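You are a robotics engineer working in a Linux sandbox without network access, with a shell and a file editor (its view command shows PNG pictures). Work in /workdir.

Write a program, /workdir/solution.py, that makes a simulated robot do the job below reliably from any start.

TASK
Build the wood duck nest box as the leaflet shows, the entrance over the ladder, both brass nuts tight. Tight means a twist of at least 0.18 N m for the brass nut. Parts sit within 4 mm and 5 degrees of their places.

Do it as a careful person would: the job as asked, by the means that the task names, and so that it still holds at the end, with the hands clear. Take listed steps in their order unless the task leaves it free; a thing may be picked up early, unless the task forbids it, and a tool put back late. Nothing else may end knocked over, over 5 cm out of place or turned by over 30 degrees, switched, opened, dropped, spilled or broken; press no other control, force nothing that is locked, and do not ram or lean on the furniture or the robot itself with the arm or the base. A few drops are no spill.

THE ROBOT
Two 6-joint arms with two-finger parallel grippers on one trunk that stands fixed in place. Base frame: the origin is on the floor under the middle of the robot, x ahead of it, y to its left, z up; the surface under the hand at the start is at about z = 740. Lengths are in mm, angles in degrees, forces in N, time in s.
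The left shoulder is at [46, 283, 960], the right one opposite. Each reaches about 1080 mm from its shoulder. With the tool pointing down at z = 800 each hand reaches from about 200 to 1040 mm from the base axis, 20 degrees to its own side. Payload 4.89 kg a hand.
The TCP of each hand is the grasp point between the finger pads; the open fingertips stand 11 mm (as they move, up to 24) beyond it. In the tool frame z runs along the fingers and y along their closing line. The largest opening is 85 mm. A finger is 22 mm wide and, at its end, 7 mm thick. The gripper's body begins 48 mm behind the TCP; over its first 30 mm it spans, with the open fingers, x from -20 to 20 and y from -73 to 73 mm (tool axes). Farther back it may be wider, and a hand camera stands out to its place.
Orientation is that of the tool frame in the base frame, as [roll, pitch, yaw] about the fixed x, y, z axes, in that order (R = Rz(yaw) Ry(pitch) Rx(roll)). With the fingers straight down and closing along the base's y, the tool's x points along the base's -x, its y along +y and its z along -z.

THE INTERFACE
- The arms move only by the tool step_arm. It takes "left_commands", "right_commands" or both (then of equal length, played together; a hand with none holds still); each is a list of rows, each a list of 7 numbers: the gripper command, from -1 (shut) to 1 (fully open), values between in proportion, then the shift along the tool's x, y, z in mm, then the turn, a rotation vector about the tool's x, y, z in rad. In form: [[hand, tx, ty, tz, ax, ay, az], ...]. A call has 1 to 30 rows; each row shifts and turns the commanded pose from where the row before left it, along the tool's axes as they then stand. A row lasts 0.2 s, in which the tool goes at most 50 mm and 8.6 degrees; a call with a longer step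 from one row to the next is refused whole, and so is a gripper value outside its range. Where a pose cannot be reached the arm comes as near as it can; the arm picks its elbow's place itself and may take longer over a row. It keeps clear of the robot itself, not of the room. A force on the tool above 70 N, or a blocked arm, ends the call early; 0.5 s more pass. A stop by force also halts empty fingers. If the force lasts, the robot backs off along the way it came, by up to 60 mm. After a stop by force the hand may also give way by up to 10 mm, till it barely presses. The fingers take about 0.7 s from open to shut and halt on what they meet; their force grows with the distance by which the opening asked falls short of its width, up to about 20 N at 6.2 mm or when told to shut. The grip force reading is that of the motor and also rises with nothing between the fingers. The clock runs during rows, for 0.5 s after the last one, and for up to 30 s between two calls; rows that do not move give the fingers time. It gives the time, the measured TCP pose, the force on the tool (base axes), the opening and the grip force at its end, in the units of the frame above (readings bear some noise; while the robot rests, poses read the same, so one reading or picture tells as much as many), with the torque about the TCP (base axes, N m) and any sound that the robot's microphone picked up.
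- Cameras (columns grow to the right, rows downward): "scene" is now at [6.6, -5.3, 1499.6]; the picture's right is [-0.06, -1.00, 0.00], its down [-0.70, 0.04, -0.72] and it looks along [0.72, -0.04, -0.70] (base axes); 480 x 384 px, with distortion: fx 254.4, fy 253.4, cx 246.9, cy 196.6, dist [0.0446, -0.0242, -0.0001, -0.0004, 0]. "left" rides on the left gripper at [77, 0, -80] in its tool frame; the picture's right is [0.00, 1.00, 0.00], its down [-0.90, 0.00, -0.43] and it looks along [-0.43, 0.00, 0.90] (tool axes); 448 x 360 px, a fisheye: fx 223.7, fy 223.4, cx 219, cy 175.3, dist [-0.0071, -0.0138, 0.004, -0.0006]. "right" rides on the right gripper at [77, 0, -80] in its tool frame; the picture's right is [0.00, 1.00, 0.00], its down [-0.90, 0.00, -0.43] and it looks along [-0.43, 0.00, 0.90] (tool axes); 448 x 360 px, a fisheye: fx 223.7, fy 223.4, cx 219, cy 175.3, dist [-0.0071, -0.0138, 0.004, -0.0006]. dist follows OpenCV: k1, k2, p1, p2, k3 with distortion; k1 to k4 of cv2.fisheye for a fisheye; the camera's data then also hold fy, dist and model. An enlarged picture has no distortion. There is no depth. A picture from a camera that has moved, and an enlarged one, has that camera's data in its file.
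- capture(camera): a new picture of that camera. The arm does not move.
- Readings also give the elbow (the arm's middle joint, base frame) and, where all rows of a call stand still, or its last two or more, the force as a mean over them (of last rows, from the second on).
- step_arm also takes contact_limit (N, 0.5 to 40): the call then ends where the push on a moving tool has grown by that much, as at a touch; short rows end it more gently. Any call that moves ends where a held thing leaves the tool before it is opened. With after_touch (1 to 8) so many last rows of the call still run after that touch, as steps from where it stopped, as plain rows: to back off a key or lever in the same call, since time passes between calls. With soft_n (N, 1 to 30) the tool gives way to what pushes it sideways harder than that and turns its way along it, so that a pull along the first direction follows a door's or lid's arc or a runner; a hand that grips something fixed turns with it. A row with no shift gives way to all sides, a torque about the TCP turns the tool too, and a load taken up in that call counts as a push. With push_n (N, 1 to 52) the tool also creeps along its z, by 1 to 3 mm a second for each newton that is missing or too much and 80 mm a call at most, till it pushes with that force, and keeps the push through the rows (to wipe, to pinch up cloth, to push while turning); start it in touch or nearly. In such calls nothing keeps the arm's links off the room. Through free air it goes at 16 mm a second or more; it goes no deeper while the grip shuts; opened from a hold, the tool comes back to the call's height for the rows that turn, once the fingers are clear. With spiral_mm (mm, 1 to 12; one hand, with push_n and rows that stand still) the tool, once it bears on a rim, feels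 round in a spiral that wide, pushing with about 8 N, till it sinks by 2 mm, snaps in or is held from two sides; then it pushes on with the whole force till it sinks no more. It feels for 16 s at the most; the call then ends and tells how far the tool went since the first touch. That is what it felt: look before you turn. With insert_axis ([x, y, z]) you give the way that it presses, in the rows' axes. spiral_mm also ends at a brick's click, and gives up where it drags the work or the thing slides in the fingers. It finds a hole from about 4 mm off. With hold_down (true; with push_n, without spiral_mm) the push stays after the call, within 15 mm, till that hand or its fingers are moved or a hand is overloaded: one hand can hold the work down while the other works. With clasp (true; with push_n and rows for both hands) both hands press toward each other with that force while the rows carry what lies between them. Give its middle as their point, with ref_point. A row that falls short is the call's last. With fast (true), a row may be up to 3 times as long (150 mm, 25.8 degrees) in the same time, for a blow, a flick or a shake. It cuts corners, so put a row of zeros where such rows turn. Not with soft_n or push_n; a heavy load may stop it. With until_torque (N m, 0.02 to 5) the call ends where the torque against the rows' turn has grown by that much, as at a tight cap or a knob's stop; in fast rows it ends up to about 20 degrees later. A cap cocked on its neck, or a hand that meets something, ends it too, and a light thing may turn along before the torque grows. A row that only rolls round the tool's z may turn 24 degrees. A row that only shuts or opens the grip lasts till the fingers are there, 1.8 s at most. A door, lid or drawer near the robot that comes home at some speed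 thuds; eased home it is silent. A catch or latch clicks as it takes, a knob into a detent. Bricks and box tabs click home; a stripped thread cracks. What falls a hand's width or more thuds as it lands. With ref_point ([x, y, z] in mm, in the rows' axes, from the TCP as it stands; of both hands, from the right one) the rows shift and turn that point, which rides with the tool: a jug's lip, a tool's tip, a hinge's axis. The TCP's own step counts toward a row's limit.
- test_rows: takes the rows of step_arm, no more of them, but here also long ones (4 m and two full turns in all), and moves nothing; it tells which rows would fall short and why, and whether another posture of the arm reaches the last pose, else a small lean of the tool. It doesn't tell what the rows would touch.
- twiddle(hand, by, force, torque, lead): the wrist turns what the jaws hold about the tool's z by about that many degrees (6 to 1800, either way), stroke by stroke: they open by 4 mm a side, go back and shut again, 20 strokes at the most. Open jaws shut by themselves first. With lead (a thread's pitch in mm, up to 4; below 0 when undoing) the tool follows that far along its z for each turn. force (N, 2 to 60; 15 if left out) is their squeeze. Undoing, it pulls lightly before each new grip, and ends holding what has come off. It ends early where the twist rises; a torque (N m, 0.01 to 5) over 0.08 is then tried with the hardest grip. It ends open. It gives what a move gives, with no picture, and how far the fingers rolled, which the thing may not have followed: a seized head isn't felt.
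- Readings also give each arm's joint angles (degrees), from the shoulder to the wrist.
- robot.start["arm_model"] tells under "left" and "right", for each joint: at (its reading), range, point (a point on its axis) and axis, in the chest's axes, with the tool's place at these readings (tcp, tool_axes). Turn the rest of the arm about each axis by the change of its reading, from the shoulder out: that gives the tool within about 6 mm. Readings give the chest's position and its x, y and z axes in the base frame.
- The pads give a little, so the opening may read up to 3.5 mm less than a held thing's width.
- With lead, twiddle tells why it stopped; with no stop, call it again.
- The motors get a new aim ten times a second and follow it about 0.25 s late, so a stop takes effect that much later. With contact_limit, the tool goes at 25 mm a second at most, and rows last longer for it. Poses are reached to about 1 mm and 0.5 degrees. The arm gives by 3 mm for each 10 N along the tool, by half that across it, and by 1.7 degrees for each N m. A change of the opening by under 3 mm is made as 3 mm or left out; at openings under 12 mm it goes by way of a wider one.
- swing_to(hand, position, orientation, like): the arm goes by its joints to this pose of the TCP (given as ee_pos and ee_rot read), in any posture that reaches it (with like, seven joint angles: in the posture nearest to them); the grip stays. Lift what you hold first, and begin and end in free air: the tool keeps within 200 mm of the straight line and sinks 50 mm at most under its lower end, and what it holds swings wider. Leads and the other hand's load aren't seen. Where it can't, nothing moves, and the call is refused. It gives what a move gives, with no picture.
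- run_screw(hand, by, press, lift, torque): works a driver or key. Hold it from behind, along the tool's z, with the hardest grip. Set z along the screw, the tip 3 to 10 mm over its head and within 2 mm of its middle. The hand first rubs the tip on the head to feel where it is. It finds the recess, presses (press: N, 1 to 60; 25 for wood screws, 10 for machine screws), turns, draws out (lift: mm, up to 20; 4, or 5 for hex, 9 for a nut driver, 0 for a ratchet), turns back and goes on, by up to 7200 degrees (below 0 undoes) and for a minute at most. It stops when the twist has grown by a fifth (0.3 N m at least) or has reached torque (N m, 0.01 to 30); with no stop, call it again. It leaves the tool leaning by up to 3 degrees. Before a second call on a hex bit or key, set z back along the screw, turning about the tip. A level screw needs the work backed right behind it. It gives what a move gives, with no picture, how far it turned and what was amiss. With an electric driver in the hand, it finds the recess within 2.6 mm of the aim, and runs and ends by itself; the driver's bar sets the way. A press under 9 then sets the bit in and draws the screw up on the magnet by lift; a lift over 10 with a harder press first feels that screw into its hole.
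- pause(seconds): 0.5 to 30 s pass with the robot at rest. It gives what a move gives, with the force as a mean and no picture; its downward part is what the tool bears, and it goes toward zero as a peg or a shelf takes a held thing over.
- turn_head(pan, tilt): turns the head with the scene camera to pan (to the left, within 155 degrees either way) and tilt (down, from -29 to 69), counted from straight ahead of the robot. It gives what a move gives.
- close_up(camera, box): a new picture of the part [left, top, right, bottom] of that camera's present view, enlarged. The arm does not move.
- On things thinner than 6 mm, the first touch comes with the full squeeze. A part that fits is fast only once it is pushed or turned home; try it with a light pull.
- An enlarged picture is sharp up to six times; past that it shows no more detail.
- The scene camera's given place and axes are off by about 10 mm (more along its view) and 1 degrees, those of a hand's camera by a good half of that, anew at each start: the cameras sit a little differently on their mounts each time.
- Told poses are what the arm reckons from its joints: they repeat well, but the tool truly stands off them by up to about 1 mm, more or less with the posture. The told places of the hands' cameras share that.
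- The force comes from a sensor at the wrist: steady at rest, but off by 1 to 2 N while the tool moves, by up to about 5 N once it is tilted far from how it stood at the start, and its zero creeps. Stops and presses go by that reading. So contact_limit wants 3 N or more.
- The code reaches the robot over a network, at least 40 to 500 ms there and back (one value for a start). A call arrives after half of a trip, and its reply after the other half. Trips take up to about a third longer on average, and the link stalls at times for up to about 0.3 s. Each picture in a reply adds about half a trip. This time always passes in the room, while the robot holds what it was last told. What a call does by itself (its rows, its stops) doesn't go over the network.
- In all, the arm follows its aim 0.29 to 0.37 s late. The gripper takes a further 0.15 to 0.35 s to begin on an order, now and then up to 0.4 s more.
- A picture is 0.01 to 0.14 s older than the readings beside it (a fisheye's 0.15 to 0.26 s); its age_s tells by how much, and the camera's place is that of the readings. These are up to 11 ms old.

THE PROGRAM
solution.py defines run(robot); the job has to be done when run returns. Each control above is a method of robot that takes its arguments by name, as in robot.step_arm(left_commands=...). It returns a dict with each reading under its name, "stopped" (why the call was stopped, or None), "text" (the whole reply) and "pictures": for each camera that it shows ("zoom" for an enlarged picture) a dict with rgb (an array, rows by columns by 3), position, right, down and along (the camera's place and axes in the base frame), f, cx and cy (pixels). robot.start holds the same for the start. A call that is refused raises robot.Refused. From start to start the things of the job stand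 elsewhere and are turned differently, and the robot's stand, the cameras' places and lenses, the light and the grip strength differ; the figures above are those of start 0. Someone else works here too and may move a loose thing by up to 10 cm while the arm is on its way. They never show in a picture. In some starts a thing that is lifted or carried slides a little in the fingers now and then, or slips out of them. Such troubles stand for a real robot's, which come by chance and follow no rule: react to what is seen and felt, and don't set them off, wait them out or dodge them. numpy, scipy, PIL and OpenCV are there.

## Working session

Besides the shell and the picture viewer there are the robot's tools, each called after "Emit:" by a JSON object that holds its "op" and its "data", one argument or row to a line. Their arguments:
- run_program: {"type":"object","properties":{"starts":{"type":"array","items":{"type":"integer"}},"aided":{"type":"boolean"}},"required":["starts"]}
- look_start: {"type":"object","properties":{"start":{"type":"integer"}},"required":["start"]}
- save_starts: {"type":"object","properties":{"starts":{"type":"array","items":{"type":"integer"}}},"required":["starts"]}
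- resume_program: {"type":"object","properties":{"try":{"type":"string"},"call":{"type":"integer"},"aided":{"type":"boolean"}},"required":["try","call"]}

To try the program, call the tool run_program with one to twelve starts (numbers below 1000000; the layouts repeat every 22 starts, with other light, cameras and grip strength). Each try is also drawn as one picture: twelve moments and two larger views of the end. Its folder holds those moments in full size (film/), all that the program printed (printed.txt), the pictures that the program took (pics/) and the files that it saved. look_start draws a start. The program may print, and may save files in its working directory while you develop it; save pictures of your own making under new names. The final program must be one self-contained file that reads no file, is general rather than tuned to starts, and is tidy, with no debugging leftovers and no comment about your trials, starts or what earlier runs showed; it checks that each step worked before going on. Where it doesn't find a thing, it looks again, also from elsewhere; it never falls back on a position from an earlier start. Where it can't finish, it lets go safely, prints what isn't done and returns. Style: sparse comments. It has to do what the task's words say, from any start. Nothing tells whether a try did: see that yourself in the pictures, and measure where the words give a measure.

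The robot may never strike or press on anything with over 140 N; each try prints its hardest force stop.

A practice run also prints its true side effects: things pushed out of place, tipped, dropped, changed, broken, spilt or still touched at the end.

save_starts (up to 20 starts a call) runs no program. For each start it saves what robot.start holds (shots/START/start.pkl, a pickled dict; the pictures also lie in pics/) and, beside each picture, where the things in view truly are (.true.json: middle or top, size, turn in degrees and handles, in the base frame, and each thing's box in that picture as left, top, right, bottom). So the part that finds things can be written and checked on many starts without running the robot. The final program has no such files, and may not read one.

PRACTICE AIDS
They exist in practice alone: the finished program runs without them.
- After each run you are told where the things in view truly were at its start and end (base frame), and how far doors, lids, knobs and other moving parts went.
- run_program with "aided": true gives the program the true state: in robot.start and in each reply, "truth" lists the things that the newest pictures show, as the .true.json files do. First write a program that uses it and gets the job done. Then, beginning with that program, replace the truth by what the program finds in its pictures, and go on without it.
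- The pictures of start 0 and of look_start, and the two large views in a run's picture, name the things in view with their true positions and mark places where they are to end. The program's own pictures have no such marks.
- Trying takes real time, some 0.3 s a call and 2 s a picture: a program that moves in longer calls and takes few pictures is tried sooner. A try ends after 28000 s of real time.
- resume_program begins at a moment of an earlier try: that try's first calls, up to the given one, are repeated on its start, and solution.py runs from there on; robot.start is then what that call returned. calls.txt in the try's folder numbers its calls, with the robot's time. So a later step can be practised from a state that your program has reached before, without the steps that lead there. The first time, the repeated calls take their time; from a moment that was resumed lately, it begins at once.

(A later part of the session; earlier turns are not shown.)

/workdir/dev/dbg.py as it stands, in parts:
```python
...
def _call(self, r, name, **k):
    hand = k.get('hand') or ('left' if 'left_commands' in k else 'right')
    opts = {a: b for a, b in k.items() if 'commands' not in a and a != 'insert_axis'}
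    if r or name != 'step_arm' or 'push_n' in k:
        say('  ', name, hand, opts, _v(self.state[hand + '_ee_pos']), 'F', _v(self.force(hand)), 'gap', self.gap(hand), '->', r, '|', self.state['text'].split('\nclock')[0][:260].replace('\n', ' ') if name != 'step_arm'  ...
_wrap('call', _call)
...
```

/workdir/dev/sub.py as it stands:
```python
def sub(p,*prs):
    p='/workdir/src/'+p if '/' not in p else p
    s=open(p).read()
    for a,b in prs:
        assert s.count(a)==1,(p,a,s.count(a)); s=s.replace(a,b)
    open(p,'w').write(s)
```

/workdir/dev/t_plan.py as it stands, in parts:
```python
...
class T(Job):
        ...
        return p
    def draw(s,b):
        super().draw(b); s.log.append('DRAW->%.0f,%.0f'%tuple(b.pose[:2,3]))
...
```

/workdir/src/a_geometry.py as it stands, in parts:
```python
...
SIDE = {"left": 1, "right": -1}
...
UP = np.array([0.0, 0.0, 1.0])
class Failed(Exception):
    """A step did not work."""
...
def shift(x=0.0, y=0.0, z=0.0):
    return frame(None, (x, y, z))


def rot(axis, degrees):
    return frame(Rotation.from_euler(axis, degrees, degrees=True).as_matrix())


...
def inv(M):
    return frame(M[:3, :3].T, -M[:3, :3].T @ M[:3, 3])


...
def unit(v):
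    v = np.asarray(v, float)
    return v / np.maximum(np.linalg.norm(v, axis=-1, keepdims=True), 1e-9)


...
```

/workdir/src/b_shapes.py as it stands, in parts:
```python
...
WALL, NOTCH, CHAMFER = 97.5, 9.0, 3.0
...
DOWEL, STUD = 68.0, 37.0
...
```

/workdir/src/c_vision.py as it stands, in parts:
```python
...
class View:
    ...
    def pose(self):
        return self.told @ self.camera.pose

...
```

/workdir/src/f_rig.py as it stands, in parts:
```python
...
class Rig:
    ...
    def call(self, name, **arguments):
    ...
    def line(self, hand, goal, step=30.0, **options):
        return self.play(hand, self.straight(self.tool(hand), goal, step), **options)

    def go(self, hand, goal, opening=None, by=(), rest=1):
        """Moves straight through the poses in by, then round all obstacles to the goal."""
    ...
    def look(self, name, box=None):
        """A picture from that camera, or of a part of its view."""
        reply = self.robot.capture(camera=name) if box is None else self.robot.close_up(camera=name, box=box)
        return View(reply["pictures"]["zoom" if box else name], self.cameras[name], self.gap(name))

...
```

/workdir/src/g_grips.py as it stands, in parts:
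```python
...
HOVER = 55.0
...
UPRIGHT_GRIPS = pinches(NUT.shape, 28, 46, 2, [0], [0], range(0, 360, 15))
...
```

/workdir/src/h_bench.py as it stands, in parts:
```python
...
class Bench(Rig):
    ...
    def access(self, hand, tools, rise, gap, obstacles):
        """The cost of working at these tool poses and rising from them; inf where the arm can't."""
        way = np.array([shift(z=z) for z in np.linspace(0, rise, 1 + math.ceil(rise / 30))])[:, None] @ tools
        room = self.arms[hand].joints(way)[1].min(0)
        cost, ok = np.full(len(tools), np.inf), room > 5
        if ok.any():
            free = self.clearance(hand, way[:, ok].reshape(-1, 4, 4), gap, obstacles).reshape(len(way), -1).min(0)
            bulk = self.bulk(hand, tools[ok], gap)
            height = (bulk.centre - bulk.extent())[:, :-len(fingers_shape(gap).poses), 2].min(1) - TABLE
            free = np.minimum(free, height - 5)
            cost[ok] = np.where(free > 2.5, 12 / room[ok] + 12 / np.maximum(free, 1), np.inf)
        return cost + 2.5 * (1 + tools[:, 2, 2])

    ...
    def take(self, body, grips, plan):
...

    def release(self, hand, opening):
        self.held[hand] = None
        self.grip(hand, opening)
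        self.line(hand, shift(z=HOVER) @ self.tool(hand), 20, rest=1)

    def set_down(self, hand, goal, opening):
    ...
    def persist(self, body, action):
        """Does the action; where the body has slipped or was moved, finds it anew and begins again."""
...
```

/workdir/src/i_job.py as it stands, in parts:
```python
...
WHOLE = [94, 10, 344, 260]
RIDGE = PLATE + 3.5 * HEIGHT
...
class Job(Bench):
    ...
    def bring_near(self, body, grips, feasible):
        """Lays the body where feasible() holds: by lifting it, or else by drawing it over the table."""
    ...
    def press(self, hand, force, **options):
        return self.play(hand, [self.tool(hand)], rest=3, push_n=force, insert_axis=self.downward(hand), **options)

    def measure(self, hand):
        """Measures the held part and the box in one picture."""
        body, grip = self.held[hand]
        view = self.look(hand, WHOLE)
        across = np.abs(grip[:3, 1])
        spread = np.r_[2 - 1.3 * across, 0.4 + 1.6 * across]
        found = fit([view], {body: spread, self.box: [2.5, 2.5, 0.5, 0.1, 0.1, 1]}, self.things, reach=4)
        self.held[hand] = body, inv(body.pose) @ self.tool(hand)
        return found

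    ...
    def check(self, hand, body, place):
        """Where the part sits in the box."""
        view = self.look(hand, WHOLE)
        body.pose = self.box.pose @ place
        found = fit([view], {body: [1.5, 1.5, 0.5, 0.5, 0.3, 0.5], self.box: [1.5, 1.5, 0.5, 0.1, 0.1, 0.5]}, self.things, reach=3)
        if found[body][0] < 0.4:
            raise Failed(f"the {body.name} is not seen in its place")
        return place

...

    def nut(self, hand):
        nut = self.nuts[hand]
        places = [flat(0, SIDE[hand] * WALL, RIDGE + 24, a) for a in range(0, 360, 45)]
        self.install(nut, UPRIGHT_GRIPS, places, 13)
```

Emit:
{"op": "run_program", "data": {
  "starts": [0,5,7,14],
  "aided": true
}}

```text
start 0: the program ran to its end; ended at 213 s after 88 calls; force stops 0; side effects: nest ladder is still touched; picture: runs/014_start0/film.png
truly, at the start (base frame, mm): nest box floor middle [805.0, -7.0, 777.0], turned -90.0 degrees; wall board middle [740.0, 247.0, 804.0], turned 0.0 degrees; wall board middle [740.0, -247.0, 804.0], turned 0.0 degrees; wall board middle [740.0, 291.0, 804.0], turned 0.0 degrees; wall board middle [740.0, -291.0, 804.0], turned 0.0 degrees; wall board middle [740.0, 335.0, 804.0], turned 0.0 degrees; wall board middle [740.0, -335.0, 804.0], turned 0.0 degrees; wall board middle [740.0, 379.0, 804.0], turned 0.0 degrees; wall board middle [740.0, -379.0, 804.0], turned 0.0 degrees; entrance board middle [740.0, 203.0, 804.0], turned 0.0 degrees; wall board middle [740.0, -203.0, 804.0], turned 0.0 degrees; wall board middle [740.0, 423.0, 804.0], turned 0.0 degrees; wall board middle [740.0, -423.0, 804.0], turned 0.0 degrees; top board middle [740.0, 467.0, 795.0], turned 0.0 degrees; top board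 middle [740.0, -467.0, 795.0], turned 0.0 degrees; duckling ladder middle [619.0, 17.0, 749.0], turned -5.0 degrees
truly, at the end (base frame, mm): nest box floor middle [683.0, 0.0, 777.0], turned -179.0 degrees; wall board middle [742.0, 247.0, 804.0], turned 0.0 degrees; wall board middle [740.0, -247.0, 804.0], turned 0.0 degrees; wall board middle [740.0, 291.0, 804.0], turned 0.0 degrees; wall board middle [740.0, -291.0, 804.0], turned 0.0 degrees; wall board middle [740.0, 335.0, 804.0], turned 0.0 degrees; wall board middle [740.0, -335.0, 804.0], turned 0.0 degrees; wall board middle [740.0, 379.0, 804.0], turned 0.0 degrees; wall board middle [740.0, -379.0, 804.0], turned 0.0 degrees; entrance board middle [740.0, 203.0, 804.0], turned 0.0 degrees; wall board middle [740.0, -203.0, 804.0], turned 0.0 degrees; wall board middle [740.0, 423.0, 804.0], turned 0.0 degrees; wall board middle [740.0, -423.0, 804.0], turned 0.0 degrees; top board middle [740.0, 467.0, 795.0], turned 0.0 degrees; top board middle [740.0, -467.0, 795.0], turned 0.0 degrees; duckling ladder middle [740.0, 189.0, 1010.0], turned 180.0 degrees
.3] 0.26/291
  69    fit floor [-0.7 -1.0 0.0 0.0 0.0 -0.7] 0.30/300
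  71    fit floor [0.3 -0.3 -0.0 -0.0 -0.0 0.3] 0.40/203
  71    fit floor [-0.1 -0.3 0.0 -0.0 -0.0 0.2] 0.30/178
  71    fit floor [-0.4 1.0 -0.0 0.0 0.0 0.1] 0.39/163
  71    fit floor [-0.3 0.3 0.0 -0.0 -0.0 -1.1] 0.29/180
  73    fit floor [-0.1 -1.1 0.0 0.0 -0.0 -0.4] 0.37/249
  73    fit floor [-1.0 -0.9 -0.0 0.0 0.0 -0.5] 0.66/253
  73    fit floor [-0.2 1.1 0.0 -0.0 0.0 -0.3] 0.46/200
  73    fit floor [1.1 0.7 -0.0 -0.0 -0.0 -0.6] 0.52/249
  76    fit floor [1.0 0.7 0.0 0.0 -0.0 -0.1] 0.65/561
  79   took floor right at [794.5 30.5 740.0] 86 grip [-97.5 0.0 65.5] [0.00 0.00 -1.00] off [0.2 0.0 -0.3 0.2 0.1 -0.0] gap 14.8
  83    fit floor [-0.6 0.3 -0.0 -0.0 0.0 -0.0] 0.59/565
  83 == 3 front wall 1  t=199 real=33544
  86    fit wall board [-0.1 0.1 0.0 -0.0 -0.0 -0.0] 0.04/208
the wall board is not where it was: looking for it
Traceback (most recent call last):
  File "solution.py", line 1153, in persist
    return action()
  File "solution.py", line 1398, in attempt
    self.take(body, grips, chosen)
    ~~~~~~~~~^^^^^^^^^^^^^^^^^^^^^
  File "solution.py", line 1508, in new
    r = old(self, *a, **k); after(self, r, *a, **k); return r
  File "solution.py", line 1124, in take
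    self.confirm(hand, body)
    ~~~~~~~~~~~~^^^^^^^^^^^^
  File "solution.py", line 1118, in confirm
    raise Missing(f"the {body.name} is not where it was")
<run_path>.Missing: the wall board is not where it was

During handling of the above exception, another exception occurred:

Traceback (most recent call last):
  File "solution.py", line 1532, in run
    step()
    ~~~~^^
  File "solution.py", line 1438, in wall
    self.install(board, WALL_GRIPS, either_way(place), 55, HEIGHT + 15, (0, 18 * SIDE[hand]), [hand])
    ~~~~~~~~~~~~^^^^^^^^^^^^^^^^^^^^^^^^^^^^^^^^^^^^^^^^^^^^^^^^^^^^^^^^^^^^^^^^^^^^^^^^^^^^^^^^^^^^^
  File "solution.py", line 1412, in install
    place = self.persist(body, attempt)
  File "solution.py", line 1156, in persist
    body.pose = self.search(body.kind, body.pose, body).pose
                ~~~~~~~~~~~^^^^^^^^^^^^^^^^^^^^^^^^^^^^
  File "solution.py", line 1064, in search
    found = find([self.look(hand, [99, 5, 339, 215])], self.area, kind, others)
  File "solution.py", line 563, in find
    candidates = blobs(views, area, kind, others)
  File "solution.py", line 517, in blobs
    a, b = kind.half
           ^^^^^^^^^
AttributeError: 'NoneType' object has no attribute 'half'

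start 5: the program ran to its end; ended at 212 s after 101 calls; force stops 0; side effects: none; picture: runs/014_start5/film.png
truly, at the start (base frame, mm): nest box floor middle [935.0, 71.0, 777.0], turned -7.0 degrees; wall board middle [740.0, 297.0, 804.0], turned 0.0 degrees; wall board middle [740.0, -197.0, 804.0], turned 0.0 degrees; wall board middle [740.0, 341.0, 804.0], turned 0.0 degrees; wall board middle [740.0, -241.0, 804.0], turned 0.0 degrees; wall board middle [740.0, 385.0, 804.0], turned 0.0 degrees; wall board middle [740.0, -285.0, 804.0], turned 0.0 degrees; wall board middle [740.0, 429.0, 804.0], turned 0.0 degrees; wall board middle [740.0, -329.0, 804.0], turned 0.0 degrees; entrance board middle [740.0, 253.0, 804.0], turned 0.0 degrees; wall board middle [740.0, -153.0, 804.0], turned 0.0 degrees; wall board middle [740.0, 473.0, 804.0], turned 0.0 degrees; wall board middle [740.0, -373.0, 804.0], turned 0.0 degrees; top board middle [740.0, 517.0, 795.0], turned 0.0 degrees; top board middle [740.0, -417.0, 795.0], turned 0.0 degrees; duckling ladder middle [657.0, 63.0, 749.0], turned 19.0 degrees
truly, at the end (base frame, mm): nest box floor middle [684.0, 32.0, 777.0], turned -179.0 degrees; wall board middle [683.0, 130.0, 814.0], turned 0.0 degrees; wall board middle [740.0, -197.0, 804.0], turned 0.0 degrees; wall board middle [740.0, 341.0, 804.0], turned 0.0 degrees; wall board middle [740.0, -241.0, 804.0], turned 0.0 degrees; wall board middle [740.0, 385.0, 804.0], turned 0.0 degrees; wall board middle [740.0, -285.0, 804.0], turned 0.0 degrees; wall board middle [740.0, 429.0, 804.0], turned 0.0 degrees; wall board middle [740.0, -329.0, 804.0], turned 0.0 degrees; entrance board middle [740.0, 253.0,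 804.0], turned 0.0 degrees; wall board middle [686.0, -66.0, 814.0], turned 1.0 degrees; wall board middle [740.0, 473.0, 804.0], turned 0.0 degrees; wall board middle [740.0, -373.0, 804.0], turned 0.0 degrees; top board middle [740.0, 517.0, 795.0], turned 0.0 degrees; top board middle [740.0, -417.0, 795.0], turned 0.0 degrees; duckling ladder middle [684.0, 107.0, 859.0], turned 0.0 degrees
stopped in row 5 (right hand): the force on the tool changed by as much as was asked; the commanded pose now lies on the row's line, as far along as the tool got | 
  53   seat True [0.6 0.1 0.2 -0.1 -0.3 0.0] box [935.2 70.7 740.0] 173.1
  56    fit ladder [0.6 0.1 -0.9 -0.0 -0.2 0.1] 0.76/515 | floor [-0.4 -0.2 -0.2 -0.0 -0.0 -0.0] 0.81/406
  56 == 2 bringing the floor within reach  t=120 real=33415
  59    fit floor [0.1 0.5 0.0 0.0 -0.0 0.2] 0.78/587
  62   took floor left at [935.3 70.3 739.8] 173 grip [97.5 4.8 67.5] [-0.00 -0.26 -0.97] off [0.0 0.0 -0.9 0.1 -0.0 0.3] gap 14.8
  67    fit floor [-0.2 -1.2 -0.0 0.0 -0.0 0.1] 0.79/593
  69    fit floor [0.4 0.3 0.0 -0.0 -0.0 -0.0] 0.89/482
  72   took floor left at [861.8 62.7 739.9] 19 grip [-97.5 0.0 65.5] [0.00 0.00 -1.00] off [0.0 -0.0 0.8 0.3 -0.2 -0.0] gap 14.8
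  76    fit floor [0.3 0.5 -0.0 -0.0 -0.0 0.1] 0.75/473
  76 == 3 front wall 1  t=165 real=33463
  78    fit wall board [-0.1 -0.0 0.0 0.0 -0.0 -0.1] 0.92/179
  81   took wall board left at [740.4 296.6 749.0] -0 grip [-72.6 0.0 107.8] [0.36 0.00 -0.93] off [-0.0 -0.0 0.4 0.1 0.2 -0.1] gap 14.8
  83    fit wall board [0.2 -0.1 -0.6 -0.1 0.0 0.1] 0.88/121 | floor [0.0 0.4 -0.7 0.0 0.1 0.1] 0.80/477
  85    step_arm left {'contact_limit': 6} [611.2 128.8 866.5] F [0.3 -0.2 -0.6] gap 14.8 -> stopped in row 8 (left hand): the force on the tool changed by as much as was asked; the commanded pose now lies on the row's line, as far along as the tool got | 
  85   seat True [0.6 0.2 -0.5 0.0 0.0 0.0] box [684.8 31.9 740.3] 0.5
  88    fit wall board [-0.4 0.1 -0.2 -0.0 0.0 -0.1] 0.92/132 | floor [0.2 -0.5 -0.3 0.0 0.0 0.0] 0.82/550
  88 == 4 back wall 1  t=186 real=33498
  91    fit wall board [-0.2 -0.3 0.0 0.0 -0.0 -0.0] 0.86/171
  94   took wall board right at [740.8 -153.3 749.0] -0 grip [-11.0 0.0 105.5] [0.00 0.00 -1.00] off [-0.1 0.0 -0.2 0.1 -0.2 0.1] gap 14.8
  96    fit wall board [-0.4 0.3 -0.1 -0.1 -0.5 -0.1] 0.90/162 | floor [0.4 0.7 0.0 0.0 -0.0 0.1] 0.77/276
  98    step_arm right {'contact_limit': 6} [675.9 -66.4 864.6] F [-1.2 0.0 -0.8] gap 14.8 -> stopped in row 8 (right hand): the force on the tool changed by as much as was asked; the commanded pose now lies on the row's line, as far along as the tool got | 
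  98   seat True [-0.0 -0.3 -0.1 -0.1 -0.1 0.1] box [685.4 32.0 740.0] 0.6
 101    fit wall board [0.5 -0.3 -0.0 0.0 0.0 0.1] 0.93/149 | floor [0.2 -0.1 -0.0 0.0 -0.0 -0.1] 0.72/385
 101 == 5 a side wall 1  t=211 real=33540

start 7: the program ran to its end; ended at 200 s after 93 calls; force stops 0; side effects: none; picture: runs/014_start7/film.png
truly, at the start (base frame, mm): nest box floor middle [884.0, -12.0, 777.0], turned 77.0 degrees; wall board middle [740.0, 247.0, 804.0], turned 0.0 degrees; wall board middle [740.0, -247.0, 804.0], turned 0.0 degrees; wall board middle [740.0, 291.0, 804.0], turned 0.0 degrees; wall board middle [740.0, -291.0, 804.0], turned 0.0 degrees; wall board middle [740.0, 335.0, 804.0], turned 0.0 degrees; wall board middle [740.0, -335.0, 804.0], turned 0.0 degrees; wall board middle [740.0, 379.0, 804.0], turned 0.0 degrees; wall board middle [740.0, -379.0, 804.0], turned 0.0 degrees; entrance board middle [740.0, 203.0, 804.0], turned 0.0 degrees; wall board middle [740.0, -203.0, 804.0], turned 0.0 degrees; wall board middle [740.0, 423.0, 804.0], turned 0.0 degrees; wall board middle [740.0, -423.0, 804.0], turned 0.0 degrees; top board middle [740.0, 467.0, 795.0], turned 0.0 degrees; top board middle [740.0, -467.0, 795.0], turned 0.0 degrees; duckling ladder middle [646.0, -15.0, 749.0], turned 13.0 degrees
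truly, at the end (base frame, mm): nest box floor middle [680.0, -2.0, 777.0], turned 180.0 degrees; wall board middle [680.0, 95.0, 814.0], turned 0.0 degrees; wall board middle [740.0, -247.0, 804.0], turned 0.0 degrees; wall board middle [740.0, 291.0, 804.0], turned 0.0 degrees; wall board middle [740.0, -291.0, 804.0], turned 0.0 degrees; wall board middle [740.0, 335.0, 804.0], turned 0.0 degrees; wall board middle [740.0, -335.0, 804.0], turned 0.0 degrees; wall board middle [740.0, 379.0, 804.0], turned 0.0 degrees; wall board middle [740.0, -379.0, 804.0], turned 0.0 degrees; entrance board middle [740.0, 203.0, 804.0], turned 0.0 degrees; wall board middle [680.0, -100.0, 814.0], turned 0.0 degrees; wall board middle [740.0, 423.0, 804.0], turned 0.0 degrees; wall board middle [740.0, -423.0, 804.0], turned 0.0 degrees; top board middle [740.0, 467.0, 795.0], turned 0.0 degrees; top board middle [740.0, -467.0, 795.0], turned 0.0 degrees; duckling ladder middle [680.0, 67.0, 859.0], turned 180.0 degrees
[-0.3 -0.0 0.4 0.1 0.1 0.2] gap 50.0
  52    fit ladder [1.1 0.1 -1.4 0.0 1.7 0.3] 0.81/281 | floor [-0.3 -0.7 -0.3 -0.0 0.0 0.0] 0.94/337
  54    step_arm right {'contact_limit': 6} [940.0 -24.5 852.9] F [-0.4 -1.9 -0.2] gap 50.0 -> stopped in row 5 (right hand): the force on the tool changed by as much as was asked; the commanded pose now lies on the row's line, as far along as the tool got | 
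  54   seat True [0.6 0.0 0.5 -0.0 -0.2 0.2] box [883.8 -11.5 739.7] -103.0
  57    fit ladder [-0.6 0.4 0.2 -0.0 0.0 0.2] 0.59/441 | floor [-0.2 -0.1 -0.3 -0.0 0.0 -0.1] 0.84/303
  57 == 2 bringing the floor within reach  t=126 real=33420
  60    fit floor [-0.0 0.2 0.0 -0.0 -0.0 0.1] 0.88/320
  63   took floor left at [883.9 -11.2 739.4] -103 grip [-97.5 -4.8 67.5] [0.00 0.26 -0.97] off [-0.2 -0.0 -0.2 -0.5 -0.2 0.1] gap 14.8
  68    fit floor [-0.3 -1.0 -0.0 0.0 0.0 -0.1] 0.77/320
  68 == 3 front wall 1  t=154 real=33446
  70    fit wall board [0.2 0.5 0.0 -0.0 0.0 0.0] 0.96/177
  73   took wall board left at [739.4 247.4 749.0] 0 grip [-72.6 0.0 107.8] [0.36 0.00 -0.93] off [-0.3 0.0 -0.5 0.2 0.0 0.3] gap 14.8
  75    fit wall board [0.4 -0.1 -1.1 0.2 0.3 0.0] 0.91/115 | floor [-0.2 0.7 -0.4 0.0 0.0 0.1] 0.68/479
  77    step_arm left {'contact_limit': 6} [606.8 96.9 867.3] F [-0.4 -0.3 1.9] gap 14.8 -> stopped in row 8 (left hand): the force on the tool changed by as much as was asked; the commanded pose now lies on the row's line, as far along as the tool got | 
  77   seat True [0.5 0.2 -0.4 -0.1 -0.1 0.2] box [679.7 -1.5 739.8] -0.1
  80    fit wall board [-0.2 -0.4 0.0 0.2 -0.0 -0.0] 0.95/135 | floor [0.3 -0.6 -0.4 0.1 -0.0 -0.2] 0.67/559
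  80 == 4 back wall 1  t=176 real=33467
  83    fit wall board [-0.2 -0.3 0.0 0.0 -0.0 -0.0] 0.85/172
  86   took wall board right at [739.9 -203.6 749.0] -0 grip [-11.0 0.0 105.5] [0.00 0.00 -1.00] off [0.5 -0.0 -0.1 -0.2 0.2 -0.4] gap 15.1
  88    fit wall board [-0.0 -0.1 -0.1 0.2 -0.0 0.1] 0.88/169 | floor [0.4 -0.4 0.2 0.0 -0.1 -0.0] 0.91/307
  90    step_arm right {'contact_limit': 6} [668.9 -100.0 864.5] F [-0.6 -0.7 -0.2] gap 15.1 -> stopped in row 8 (right hand): the force on the tool changed by as much as was asked; the commanded pose now lies on the row's line, as far along as the tool got | 
  90   seat True [0.7 -0.6 0.2 0.1 -0.0 0.2] box [680.4 -2.4 739.6] -0.3
  93    fit wall board [0.2 -0.4 -0.0 0.1 0.0 0.3] 0.96/142 | floor [-0.1 -0.4 0.2 0.0 -0.1 -0.0] 0.87/403
  93 == 5 a side wall 1  t=200 real=33503

start 14: the program ran to its end; ended at 249 s after 102 calls; force stops 0; side effects: none; picture: runs/014_start14/film.png
truly, at the start (base frame, mm): nest box floor middle [991.0, -16.0, 777.0], turned 169.0 degrees; wall board middle [740.0, 247.0, 804.0], turned 0.0 degrees; wall board middle [740.0, -247.0, 804.0], turned 0.0 degrees; wall board middle [740.0, 291.0, 804.0], turned 0.0 degrees; wall board middle [740.0, -291.0, 804.0], turned 0.0 degrees; wall board middle [740.0, 335.0, 804.0], turned 0.0 degrees; wall board middle [740.0, -335.0, 804.0], turned 0.0 degrees; wall board middle [740.0, 379.0, 804.0], turned 0.0 degrees; wall board middle [740.0, -379.0, 804.0], turned 0.0 degrees; entrance board middle [740.0, 203.0, 804.0], turned 0.0 degrees; wall board middle [740.0, -203.0, 804.0], turned 0.0 degrees; wall board middle [740.0, 423.0, 804.0], turned 0.0 degrees; wall board middle [740.0, -423.0, 804.0],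 turned 0.0 degrees; top board middle [740.0, 467.0, 795.0], turned 0.0 degrees; top board middle [740.0, -467.0, 795.0], turned 0.0 degrees; duckling ladder middle [700.0, 24.0, 749.0], turned -10.0 degrees
truly, at the end (base frame, mm): nest box floor middle [680.0, 0.0, 777.0], turned 179.0 degrees; wall board middle [680.0, 98.0, 814.0], turned 0.0 degrees; wall board middle [740.0, -247.0, 804.0], turned 0.0 degrees; wall board middle [740.0, 291.0, 804.0], turned 0.0 degrees; wall board middle [740.0, -291.0, 804.0], turned 0.0 degrees; wall board middle [740.0, 335.0, 804.0], turned 0.0 degrees; wall board middle [740.0, -335.0, 804.0], turned 0.0 degrees; wall board middle [740.0, 379.0, 804.0], turned 0.0 degrees; wall board middle [740.0, -379.0, 804.0], turned 0.0 degrees; entrance board middle [740.0, 203.0, 804.0], turned 0.0 degrees; wall board middle [680.0, -98.0, 814.0], turned -1.0 degrees; wall board middle [740.0, 423.0, 804.0], turned 0.0 degrees; wall board middle [740.0, -423.0, 804.0], turned 0.0 degrees; top board middle [740.0, 467.0, 795.0], turned 0.0 degrees; top board middle [740.0, -467.0, 795.0], turned 0.0 degrees; duckling ladder middle [681.0, 75.0, 859.0], turned -1.0 degrees
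-0.77] off [-0.1 0.0 0.1 0.2 0.0 -0.3] gap 49.9
  61    fit ladder [0.4 0.3 -1.8 -0.0 1.7 0.1] 0.79/409 | floor [0.2 -0.3 -0.5 -0.1 0.0 -0.1] 0.83/514
  63    step_arm left {'contact_limit': 6} [940.7 62.4 868.0] F [-3.5 0.1 2.3] gap 49.9 -> stopped in row 5 (left hand): the force on the tool changed by as much as was asked; the commanded pose now lies on the row's line, as far along as the tool got | 
  63   seat True [0.3 0.5 -0.2 0.0 -0.1 -0.1] box [940.0 -30.5 739.8] -0.7
  66    fit ladder [0.1 0.9 -1.3 0.0 -0.2 0.3] 0.84/548 | floor [0.1 -0.3 -0.4 -0.1 0.1 0.0] 0.86/416
  66 == 2 bringing the floor within reach  t=160 real=33443
  69    fit floor [-0.4 -0.1 0.0 -0.0 -0.0 -0.1] 0.86/376
  72   took floor right at [939.6 -30.9 739.4] -1 grip [-97.5 -4.8 67.5] [0.00 0.26 -0.97] off [-0.7 0.0 -0.5 0.1 0.3 0.1] gap 15.2
  76    fit floor [-0.6 -0.3 -0.0 0.0 0.0 -0.0] 0.81/371
  76 == 3 front wall 1  t=189 real=33469
  79    fit wall board [-0.1 0.2 -0.0 -0.0 -0.0 0.0] 0.93/179
  82   took wall board left at [740.3 247.0 749.0] -0 grip [-72.6 0.0 107.8] [0.36 0.00 -0.93] off [0.1 -0.0 0.8 0.0 0.4 0.1] gap 14.7
  84    fit wall board [0.6 -0.2 0.4 0.1 0.0 0.0] 0.88/113 | floor [0.5 -0.1 -0.0 0.0 -0.0 -0.0] 0.85/441
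  86    step_arm left {'contact_limit': 6} [608.0 98.2 866.2] F [0.8 0.7 1.4] gap 14.7 -> stopped in row 8 (left hand): the force on the tool changed by as much as was asked; the commanded pose now lies on the row's line, as far along as the tool got | 
  86   seat True [0.5 -0.4 -0.2 -0.2 -0.2 -0.0] box [679.9 0.4 740.4] -0.5
  89    fit wall board [-0.8 -0.0 -0.2 -0.1 -0.2 -0.0] 0.94/129 | floor [0.2 -0.5 -0.4 -0.0 -0.1 -0.1] 0.86/518
  89 == 4 back wall 1  t=219 real=33517
  92    fit wall board [0.0 -0.5 0.0 0.0 0.0 -0.0] 0.90/170
  95   took wall board right at [739.6 -202.7 749.0] 0 grip [-11.0 0.0 105.5] [0.00 0.00 -1.00] off [0.5 0.0 -0.2 0.4 0.0 0.2] gap 15.2
  97    fit wall board [-0.5 0.1 -0.1 -0.0 -0.2 -0.1] 0.81/165 | floor [-0.6 0.8 0.1 -0.0 -0.0 0.1] 0.90/272
  99    step_arm right {'contact_limit': 6} [668.2 -97.6 864.9] F [0.6 -0.2 1.2] gap 14.7 -> stopped in row 8 (right hand): the force on the tool changed by as much as was asked; the commanded pose now lies on the row's line, as far along as the tool got | 
  99   seat True [0.0 0.0 0.5 0.1 0.1 -0.0] box [679.5 0.8 740.1] -0.5
 102    fit wall board [-0.2 0.0 -0.1 -0.1 -0.0 -0.0] 0.90/147 | floor [-0.1 0.1 -0.3 0.0 -0.0 0.0] 0.83/360
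 102 == 5 a side wall 1  t=249 real=33562
```

```bash
cd /workdir; cut -c1-230 runs/014_start0/printed.txt | sed 's/stopped in row.*asked.*/CONTACT/' | head -42
```

```text
   0 == 0 finding the parts  t=0 real=33296
  22 rack [741 335] 0 | rack [740 -334] -0 | floor [806 -7] 90 | roof half [957 392] 92 | roof half [1056 -231] 77 | batten [952 -572] 168 | ladder [620 17] -95 | nut [636 -139] 0 | nut [756 -162] -0 | leaflet [1077 146] -6 [568 1
  22 == 1 the ladder  t=47 real=33344
  24    fit nut [0.2 -1.5 0.0 -0.0 0.0 -0.0] 0.97/141
  27   took nut left at [636.5 -140.4 740.0] -0 grip [1.6 2.7 27.4] [-0.09 -0.15 -0.98] off [0.1 0.0 -0.3 0.0 -0.1 -0.0] gap 26.8
  29    step_arm left {'contact_limit': 4} [636.1 563.3 767.5] F [-0.4 0.5 0.9] gap 26.8 -> CONTACT
  32    fit nut [0.6 -0.1 0.0 -0.0 0.0 -0.0] 0.97/141
  35    fit nut [-0.4 -0.3 0.0 -0.0 0.0 0.0] 0.94/69
  38   took nut right at [755.2 -162.7 740.0] 0 grip [0.0 6.1 28.2] [-0.00 -0.34 -0.94] off [-0.2 -0.0 0.1 0.0 0.0 -0.0] gap 28.0
  41    step_arm right {'contact_limit': 4} [633.2 -582.6 767.9] F [0.3 -0.5 0.1] gap 28.0 -> CONTACT
  44    fit nut [0.7 -0.8 0.0 -0.0 -0.0 -0.0] 0.99/140
  47    fit ladder [0.2 0.1 0.0 0.0 -0.0 0.0] 0.69/601
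  50   took ladder left at [619.9 16.8 740.0] -94 grip [7.6 0.0 26.3] [-0.50 0.00 -0.87] off [0.0 0.0 0.0 -0.0 0.3 0.2] gap 50.0
  52    fit ladder [0.1 0.1 -1.6 0.1 0.0 -0.2] 0.85/413 | floor [0.1 0.4 0.0 -0.0 -0.0 0.1] 0.87/391
  54    step_arm left {'contact_limit': 6} [711.7 -7.0 866.7] F [0.2 -1.2 2.8] gap 50.0 -> CONTACT
  54   seat True [0.5 -0.1 -0.2 0.1 -0.5 0.0] box [805.5 -6.5 740.0] 90.2
  57    fit ladder [0.4 -0.5 -0.7 0.0 -0.2 0.0] 0.84/533 | floor [-0.3 0.1 -0.1 -0.0 0.0 -0.0] 0.88/368
  57 == 2 bringing the floor within reach  t=134 real=33424
  59    fit floor [0.3 -0.1 -0.0 -0.0 0.0 -0.2] 0.20/509
the floor is not where it was: looking for it
  61    fit floor [-1.4 -1.3 -0.0 0.0 0.0 0.2] 0.24/220
  61    fit floor [-0.6 -0.3 -0.0 -0.0 -0.0 -0.2] 0.25/294
  61    fit floor [-0.4 -0.8 -0.0 0.0 -0.0 -0.0] 0.24/288
  61    fit floor [0.4 -0.9 0.0 0.0 -0.0 -0.1] 0.24/276
  63    fit floor [-0.9 -1.4 0.0 0.0 -0.0 -0.8] 0.20/345
  63    fit floor [-0.5 0.8 -0.0 -0.0 0.0 -0.3] 0.21/389
  63    fit floor [-0.9 -1.4 0.0 0.0 -0.0 0.8] 0.18/367
  63    fit floor [-0.0 -1.6 -0.0 0.0 -0.0 0.0] 0.22/343
  65    fit floor [-0.5 -0.4 0.0 0.0 -0.0 -0.3] 0.26/339
  65    fit floor [-0.1 -0.5 0.0 -0.0 -0.0 -0.4] 0.27/332
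  65    fit floor [0.4 1.0 -0.0 -0.0 0.0 -0.4] 0.21/347
  65    fit floor [-0.0 -0.1 -0.0 -0.0 -0.0 0.4] 0.21/316
  67    fit floor [-1.3 -0.2 -0.0 0.0 -0.0 0.3] 0.45/200
  67    fit floor [-0.3 -0.9 -0.0 -0.0 -0.0 -0.1] 0.39/202
  67    fit floor [-0.8 0.9 0.0 0.0 -0.0 -0.2] 0.38/250
  67    fit floor [0.1 0.5 0.0 0.0 -0.0 0.1] 0.41/185
  69    fit floor [0.0 0.4 -0.0 0.0 -0.0 -0.1] 0.28/242
  69    fit floor [0.6 -0.1 0.0 -0.0 -0.0 -0.9] 0.34/251
  69    fit floor [0.2 -0.1 0.0 -0.0 -0.0 -0.3] 0.26/291
  69    fit floor [-0.7 -1.0 0.0 0.0 0.0 -0.7] 0.30/300
  71    fit floor [0.3 -0.3 -0.0 -0.0 -0.0 0.3] 0.40/203
  71    fit floor [-0.1 -0.3 0.0 -0.0 -0.0 0.2] 0.30/178
```

View /workdir/runs/014_start0/film.png

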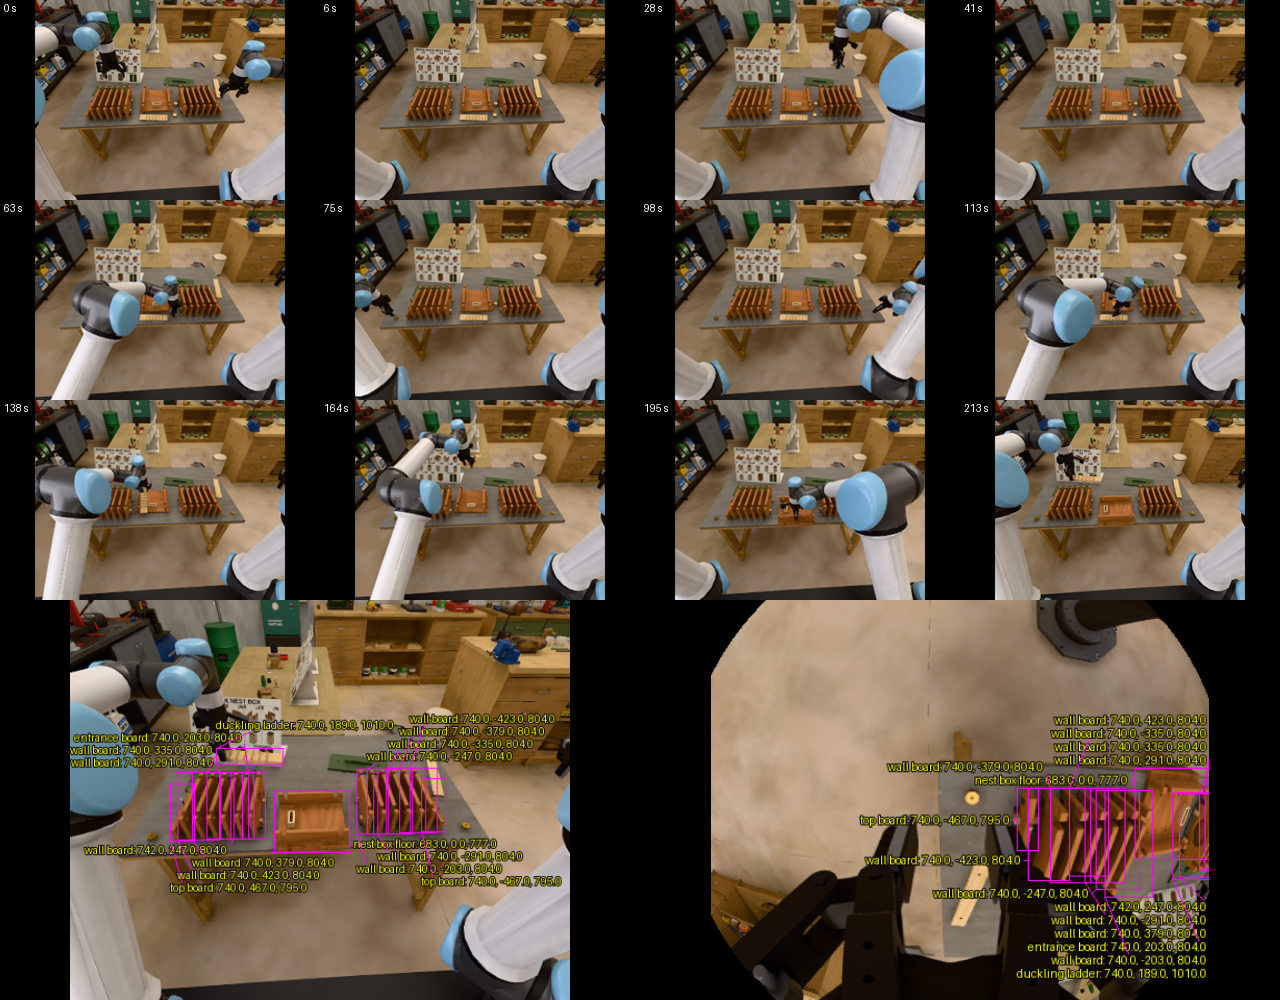

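```bash
cd /workdir/dev; python - <<'E'
from sub import sub
sub('h_bench.py',('''        way = np.array([shift(z=z) for z in np.linspace(0, rise, 1 + math.ceil(rise / 30))])[:, None] @ tools
''','''        way = np.array([shift(z=z) @ tools for z in np.linspace(0, rise, 1 + math.ceil(rise / 30))]
                       + [tools @ shift(z=-min(rise, HOVER))])
'''),('''    def release(self, hand, opening):
        self.held[hand] = None
        self.grip(hand, opening)
        self.line(hand, shift(z=HOVER) @ self.tool(hand), 20, rest=1)
''','''    def release(self, hand, opening, back=HOVER):
        self.held[hand] = None
        self.grip(hand, opening)
        self.line(hand, self.tool(hand) @ shift(z=-back), 20, rest=1)
'''))
s=open('../src/i_job.py').read()
old=s[s.index("    def nut(self"):]
new='''    def nut(self, hand):
        nut, place = self.nuts[hand], shift(0, SIDE[hand] * WALL, RIDGE + STUD)

        def plan():
            return self.plan(nut, UPRIGHT_GRIPS, [self.box.pose @ place @ rot("z", a) for a in range(0, 360, 45)], drop=8)

        def attempt():
            self.bring_near(nut, UPRIGHT_GRIPS, plan)
            chosen = plan()
            if chosen is None:
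                raise Failed("the nut can't be brought to its stud")
            hand, goal = chosen.hand, inv(self.box.pose) @ chosen.goal
            self.take(nut, UPRIGHT_GRIPS, chosen)
            tool = chosen.goal @ self.held[hand][1]
            inward = unit((self.arms[hand].base - tool[:3, 3]) * (1, 1, 0))
            self.go(hand, shift(*(20 * inward + 18 * UP)) @ tool, by=[shift(z=HOVER) @ self.tool(hand)])
            self.measure(hand)
            self.screw(hand, goal)

        self.persist(nut, attempt)

    def screw(self, hand, place):
        nut, grip = self.held[hand]
        self.line(hand, shift(z=4) @ self.box.pose @ place @ grip, 10, rest=1)
        self.look(hand, WHOLE)
        self.line(hand, shift(z=-12) @ self.box.pose @ place @ grip, 5, contact_limit=4)
        self.press(hand, 8, spiral_mm=2)
        self.look(hand, WHOLE)
        self.held[hand] = None
        for _ in range(4):
            stopped = self.call("twiddle", hand=hand, by=1800, lead=1, torque=0.3)
            self.look(hand, WHOLE)
        self.release(hand, 50, 25)
        self.look(hand, WHOLE)
'''
sub('i_job.py',(old,new),("self.box: [2.5, 2.5, 0.5, 0.1, 0.1, 1]","self.box: [2.5, 2.5, 0, 0, 0, 1]"),("self.box: [1.5, 1.5, 0.5, 0.1, 0.1, 0.5]","self.box: [1.5, 1.5, 0, 0, 0, 0.5]"))
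s=open('t_plan.py').read()
s=s.replace("    def draw(s,b):",'''    def screw(s,h,place):
        n,g=s.held[h]; s.line(h,shift(z=4)@s.box.pose@place@g); s.line(h,shift(z=-13)@s.box.pose@place@g); s.release(h,50,25)
    def draw(s,b):''')
open('t_plan.py','w').write(s)
s=open('dbg.py').read()
s=s.replace("'->', r, '|'","'->', 'CONTACT' if r and 'as much as was asked' in r else r, '|'")
open('dbg.py','w').write(s)
E
OMP_NUM_THREADS=1 python t_plan.py | sed 's/.*way[0-9]* c[0-9]* | flo[^|]*|//'
```

```text
006_start0 y0 0 OK sim 585 s, 223 calls, 66 pics, cpu 5, low 11.7 []
 DRAW->958,-252 | roo:r x-19 t28 r41/9 c40/15 | roo:l x2 t7 r29/36 c40/16 | bat:r x14 t14 r50/23 c40/5 | nut:r x0 t0 r57/6 c40/17 | nut:l x0 t0 r56/6 c40/17
006_start2 y0 100 OK sim 560 s, 215 calls, 64 pics, cpu 4, low 9.0 []
 roo:l x9 t28 r23/22 c40/15 | DRAW->985,-154 | roo:r x-21 t35 r22/37 c40/15 | bat:r x-26 t21 r52/23 c15/5 | nut:r x0 t0 r51/-18 c40/17 | nut:l x0 t0 r52/26 c25/17
006_start4 y0 150 FAILED the right nut: the nut can't be brought to its stud sim 584 s, 223 calls, 68 pics, cpu 6, low -27.6 []
 roo:l x-7 t21 r30/18 c24/16 | roo:r x41 t35 r13/38 c40/15 | bat:r x8 t28 r56/16 c23/4 | DRAW->837,-449 | DRAW->737,-449 | DRAW->637,-448 | DRAW->537,-448
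007_start1 y0 0 OK sim 566 s, 218 calls, 64 pics, cpu 4, low 16.9 []
 roo:r x-21 t35 r40/28 c40/15 | roo:l x4 t14 r23/43 c40/16 | bat:r x-14 t14 r61/23 c16/5 | nut:r x0 t0 r46/6 c40/17 | nut:l x0 t0 r56/6 c40/17
007_start5 y0 50 OK sim 594 s, 225 calls, 66 pics, cpu 4, low 12.6 []
 roo:l x19 t28 r25/17 c40/15 | DRAW->959,-258 | roo:r x4 t14 r23/39 c40/16 | bat:r x-4 t21 r61/24 c16/5 | nut:r x0 t0 r35/-5 c40/17 | nut:l x0 t0 r58/16 c40/17
007_start7 y0 0 FAILED the right nut: the nut is out of reach sim 576 s, 218 calls, 66 pics, cpu 7, low 8.5 []
 roo:l x11 t35 r35/25 c40/15 | roo:r x-19 t28 r31/43 c40/15 | bat:r x-14 t14 r64/23 c20/5 | DRAW->797,532 | DRAW->702,562 | DRAW->675,533
007_start9 y0 50 OK sim 567 s, 217 calls, 64 pics, cpu 4, low 8.9 []
 roo:l x9 t28 r22/15 c40/15 | roo:r x-31 t35 r12/36 c40/15 | bat:r x-14 t14 r62/12 c12/5 | nut:r x0 t0 r34/-5 c40/17 | nut:l x0 t0 r58/16 c40/17
007_start10 y0 0 OK sim 607 s, 231 calls, 68 pics, cpu 6, low 8.6 []
 DRAW->960,-292 | roo:r x-11 t28 r13/1 c37/15 | DRAW->912,328 | roo:l x2 t7 r46/36 c40/16 | bat:r x14 t14 r48/23 c40/5 | nut:r x0 t0 r57/6 c40/17 | nut:l x0 t0 r49/6 c40/17
007_start12 y0 100 OK sim 573 s, 218 calls, 64 pics, cpu 5, low 12.0 []
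 roo:l x1 t28 r23/20 c40/15 | roo:r x-19 t28 r26/44 c40/15 | bat:r x16 t21 r59/19 c33/5 | nut:r x0 t0 r54/-18 c40/17 | nut:l x0 t0 r62/26 c40/17
007_start13 y0 50 OK sim 588 s, 224 calls, 66 pics, cpu 5, low 6.0 []
 DRAW->919,484 | roo:l x9 t28 r42/15 c40/15 | roo:r x-19 t28 r31/43 c40/15 | bat:r x-14 t14 r47/12 c21/5 | nut:r x0 t0 r52/-5 c40/17 | nut:l x0 t0 r58/16 c40/17
007_start14 y0 0 OK sim 587 s, 225 calls, 66 pics, cpu 5, low 15.9 []
 roo:l x9 t28 r21/7 c40/15 | roo:r x27 t21 r30/50 c40/16 | bat:r x6 t14 r63/16 c14/5 | nut:r x0 t0 r29/6 c40/17 | nut:l x0 t0 r49/6 c40/17
007_start15 y0 0 OK sim 589 s, 222 calls, 64 pics, cpu 5, low 3.6 []
 roo:l x11 t35 r34/25 c40/15 | roo:r x-17 t21 r34/50 c40/16 | bat:r x-14 t14 r63/23 c14/5 | nut:r x0 t0 r55/6 c40/17 | nut:l x0 t0 r56/6 c40/17
007_start16 y0 150 OK sim 608 s, 231 calls, 68 pics, cpu 7, low 5.6 []
 roo:l x-3 t21 r19/16 c40/16 | roo:r x-19 t28 r23/44 c40/15 | bat:r x-8 t28 r42/16 c9/4 | DRAW->518,-436 | DRAW->419,-421 | nut:l x0 t0 r11/-25 c40/17 | nut:l x0 t0 r37/33 c40/17
007_start17 y0 50 OK sim 589 s, 223 calls, 66 pics, cpu 5, low 4.1 []
 roo:l x9 t28 r21/15 c40/15 | DRAW->1003,-271 | roo:r x17 t21 r38/48 c40/16 | bat:r x-14 t14 r61/12 c26/5 | nut:r x0 t0 r52/-5 c40/17 | nut:l x0 t0 r46/16 c40/17
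007_start18 y0 -50 OK sim 599 s, 226 calls, 66 pics, cpu 5, low 15.7 []
 DRAW->971,-384 | roo:r x-9 t28 r30/19 c40/15 | roo:l x4 t14 r32/35 c40/16 | bat:r x-2 t7 r63/21 c8/5 | nut:r x0 t0 r58/22 c40/17 | nut:l x0 t0 r54/-12 c40/17
```

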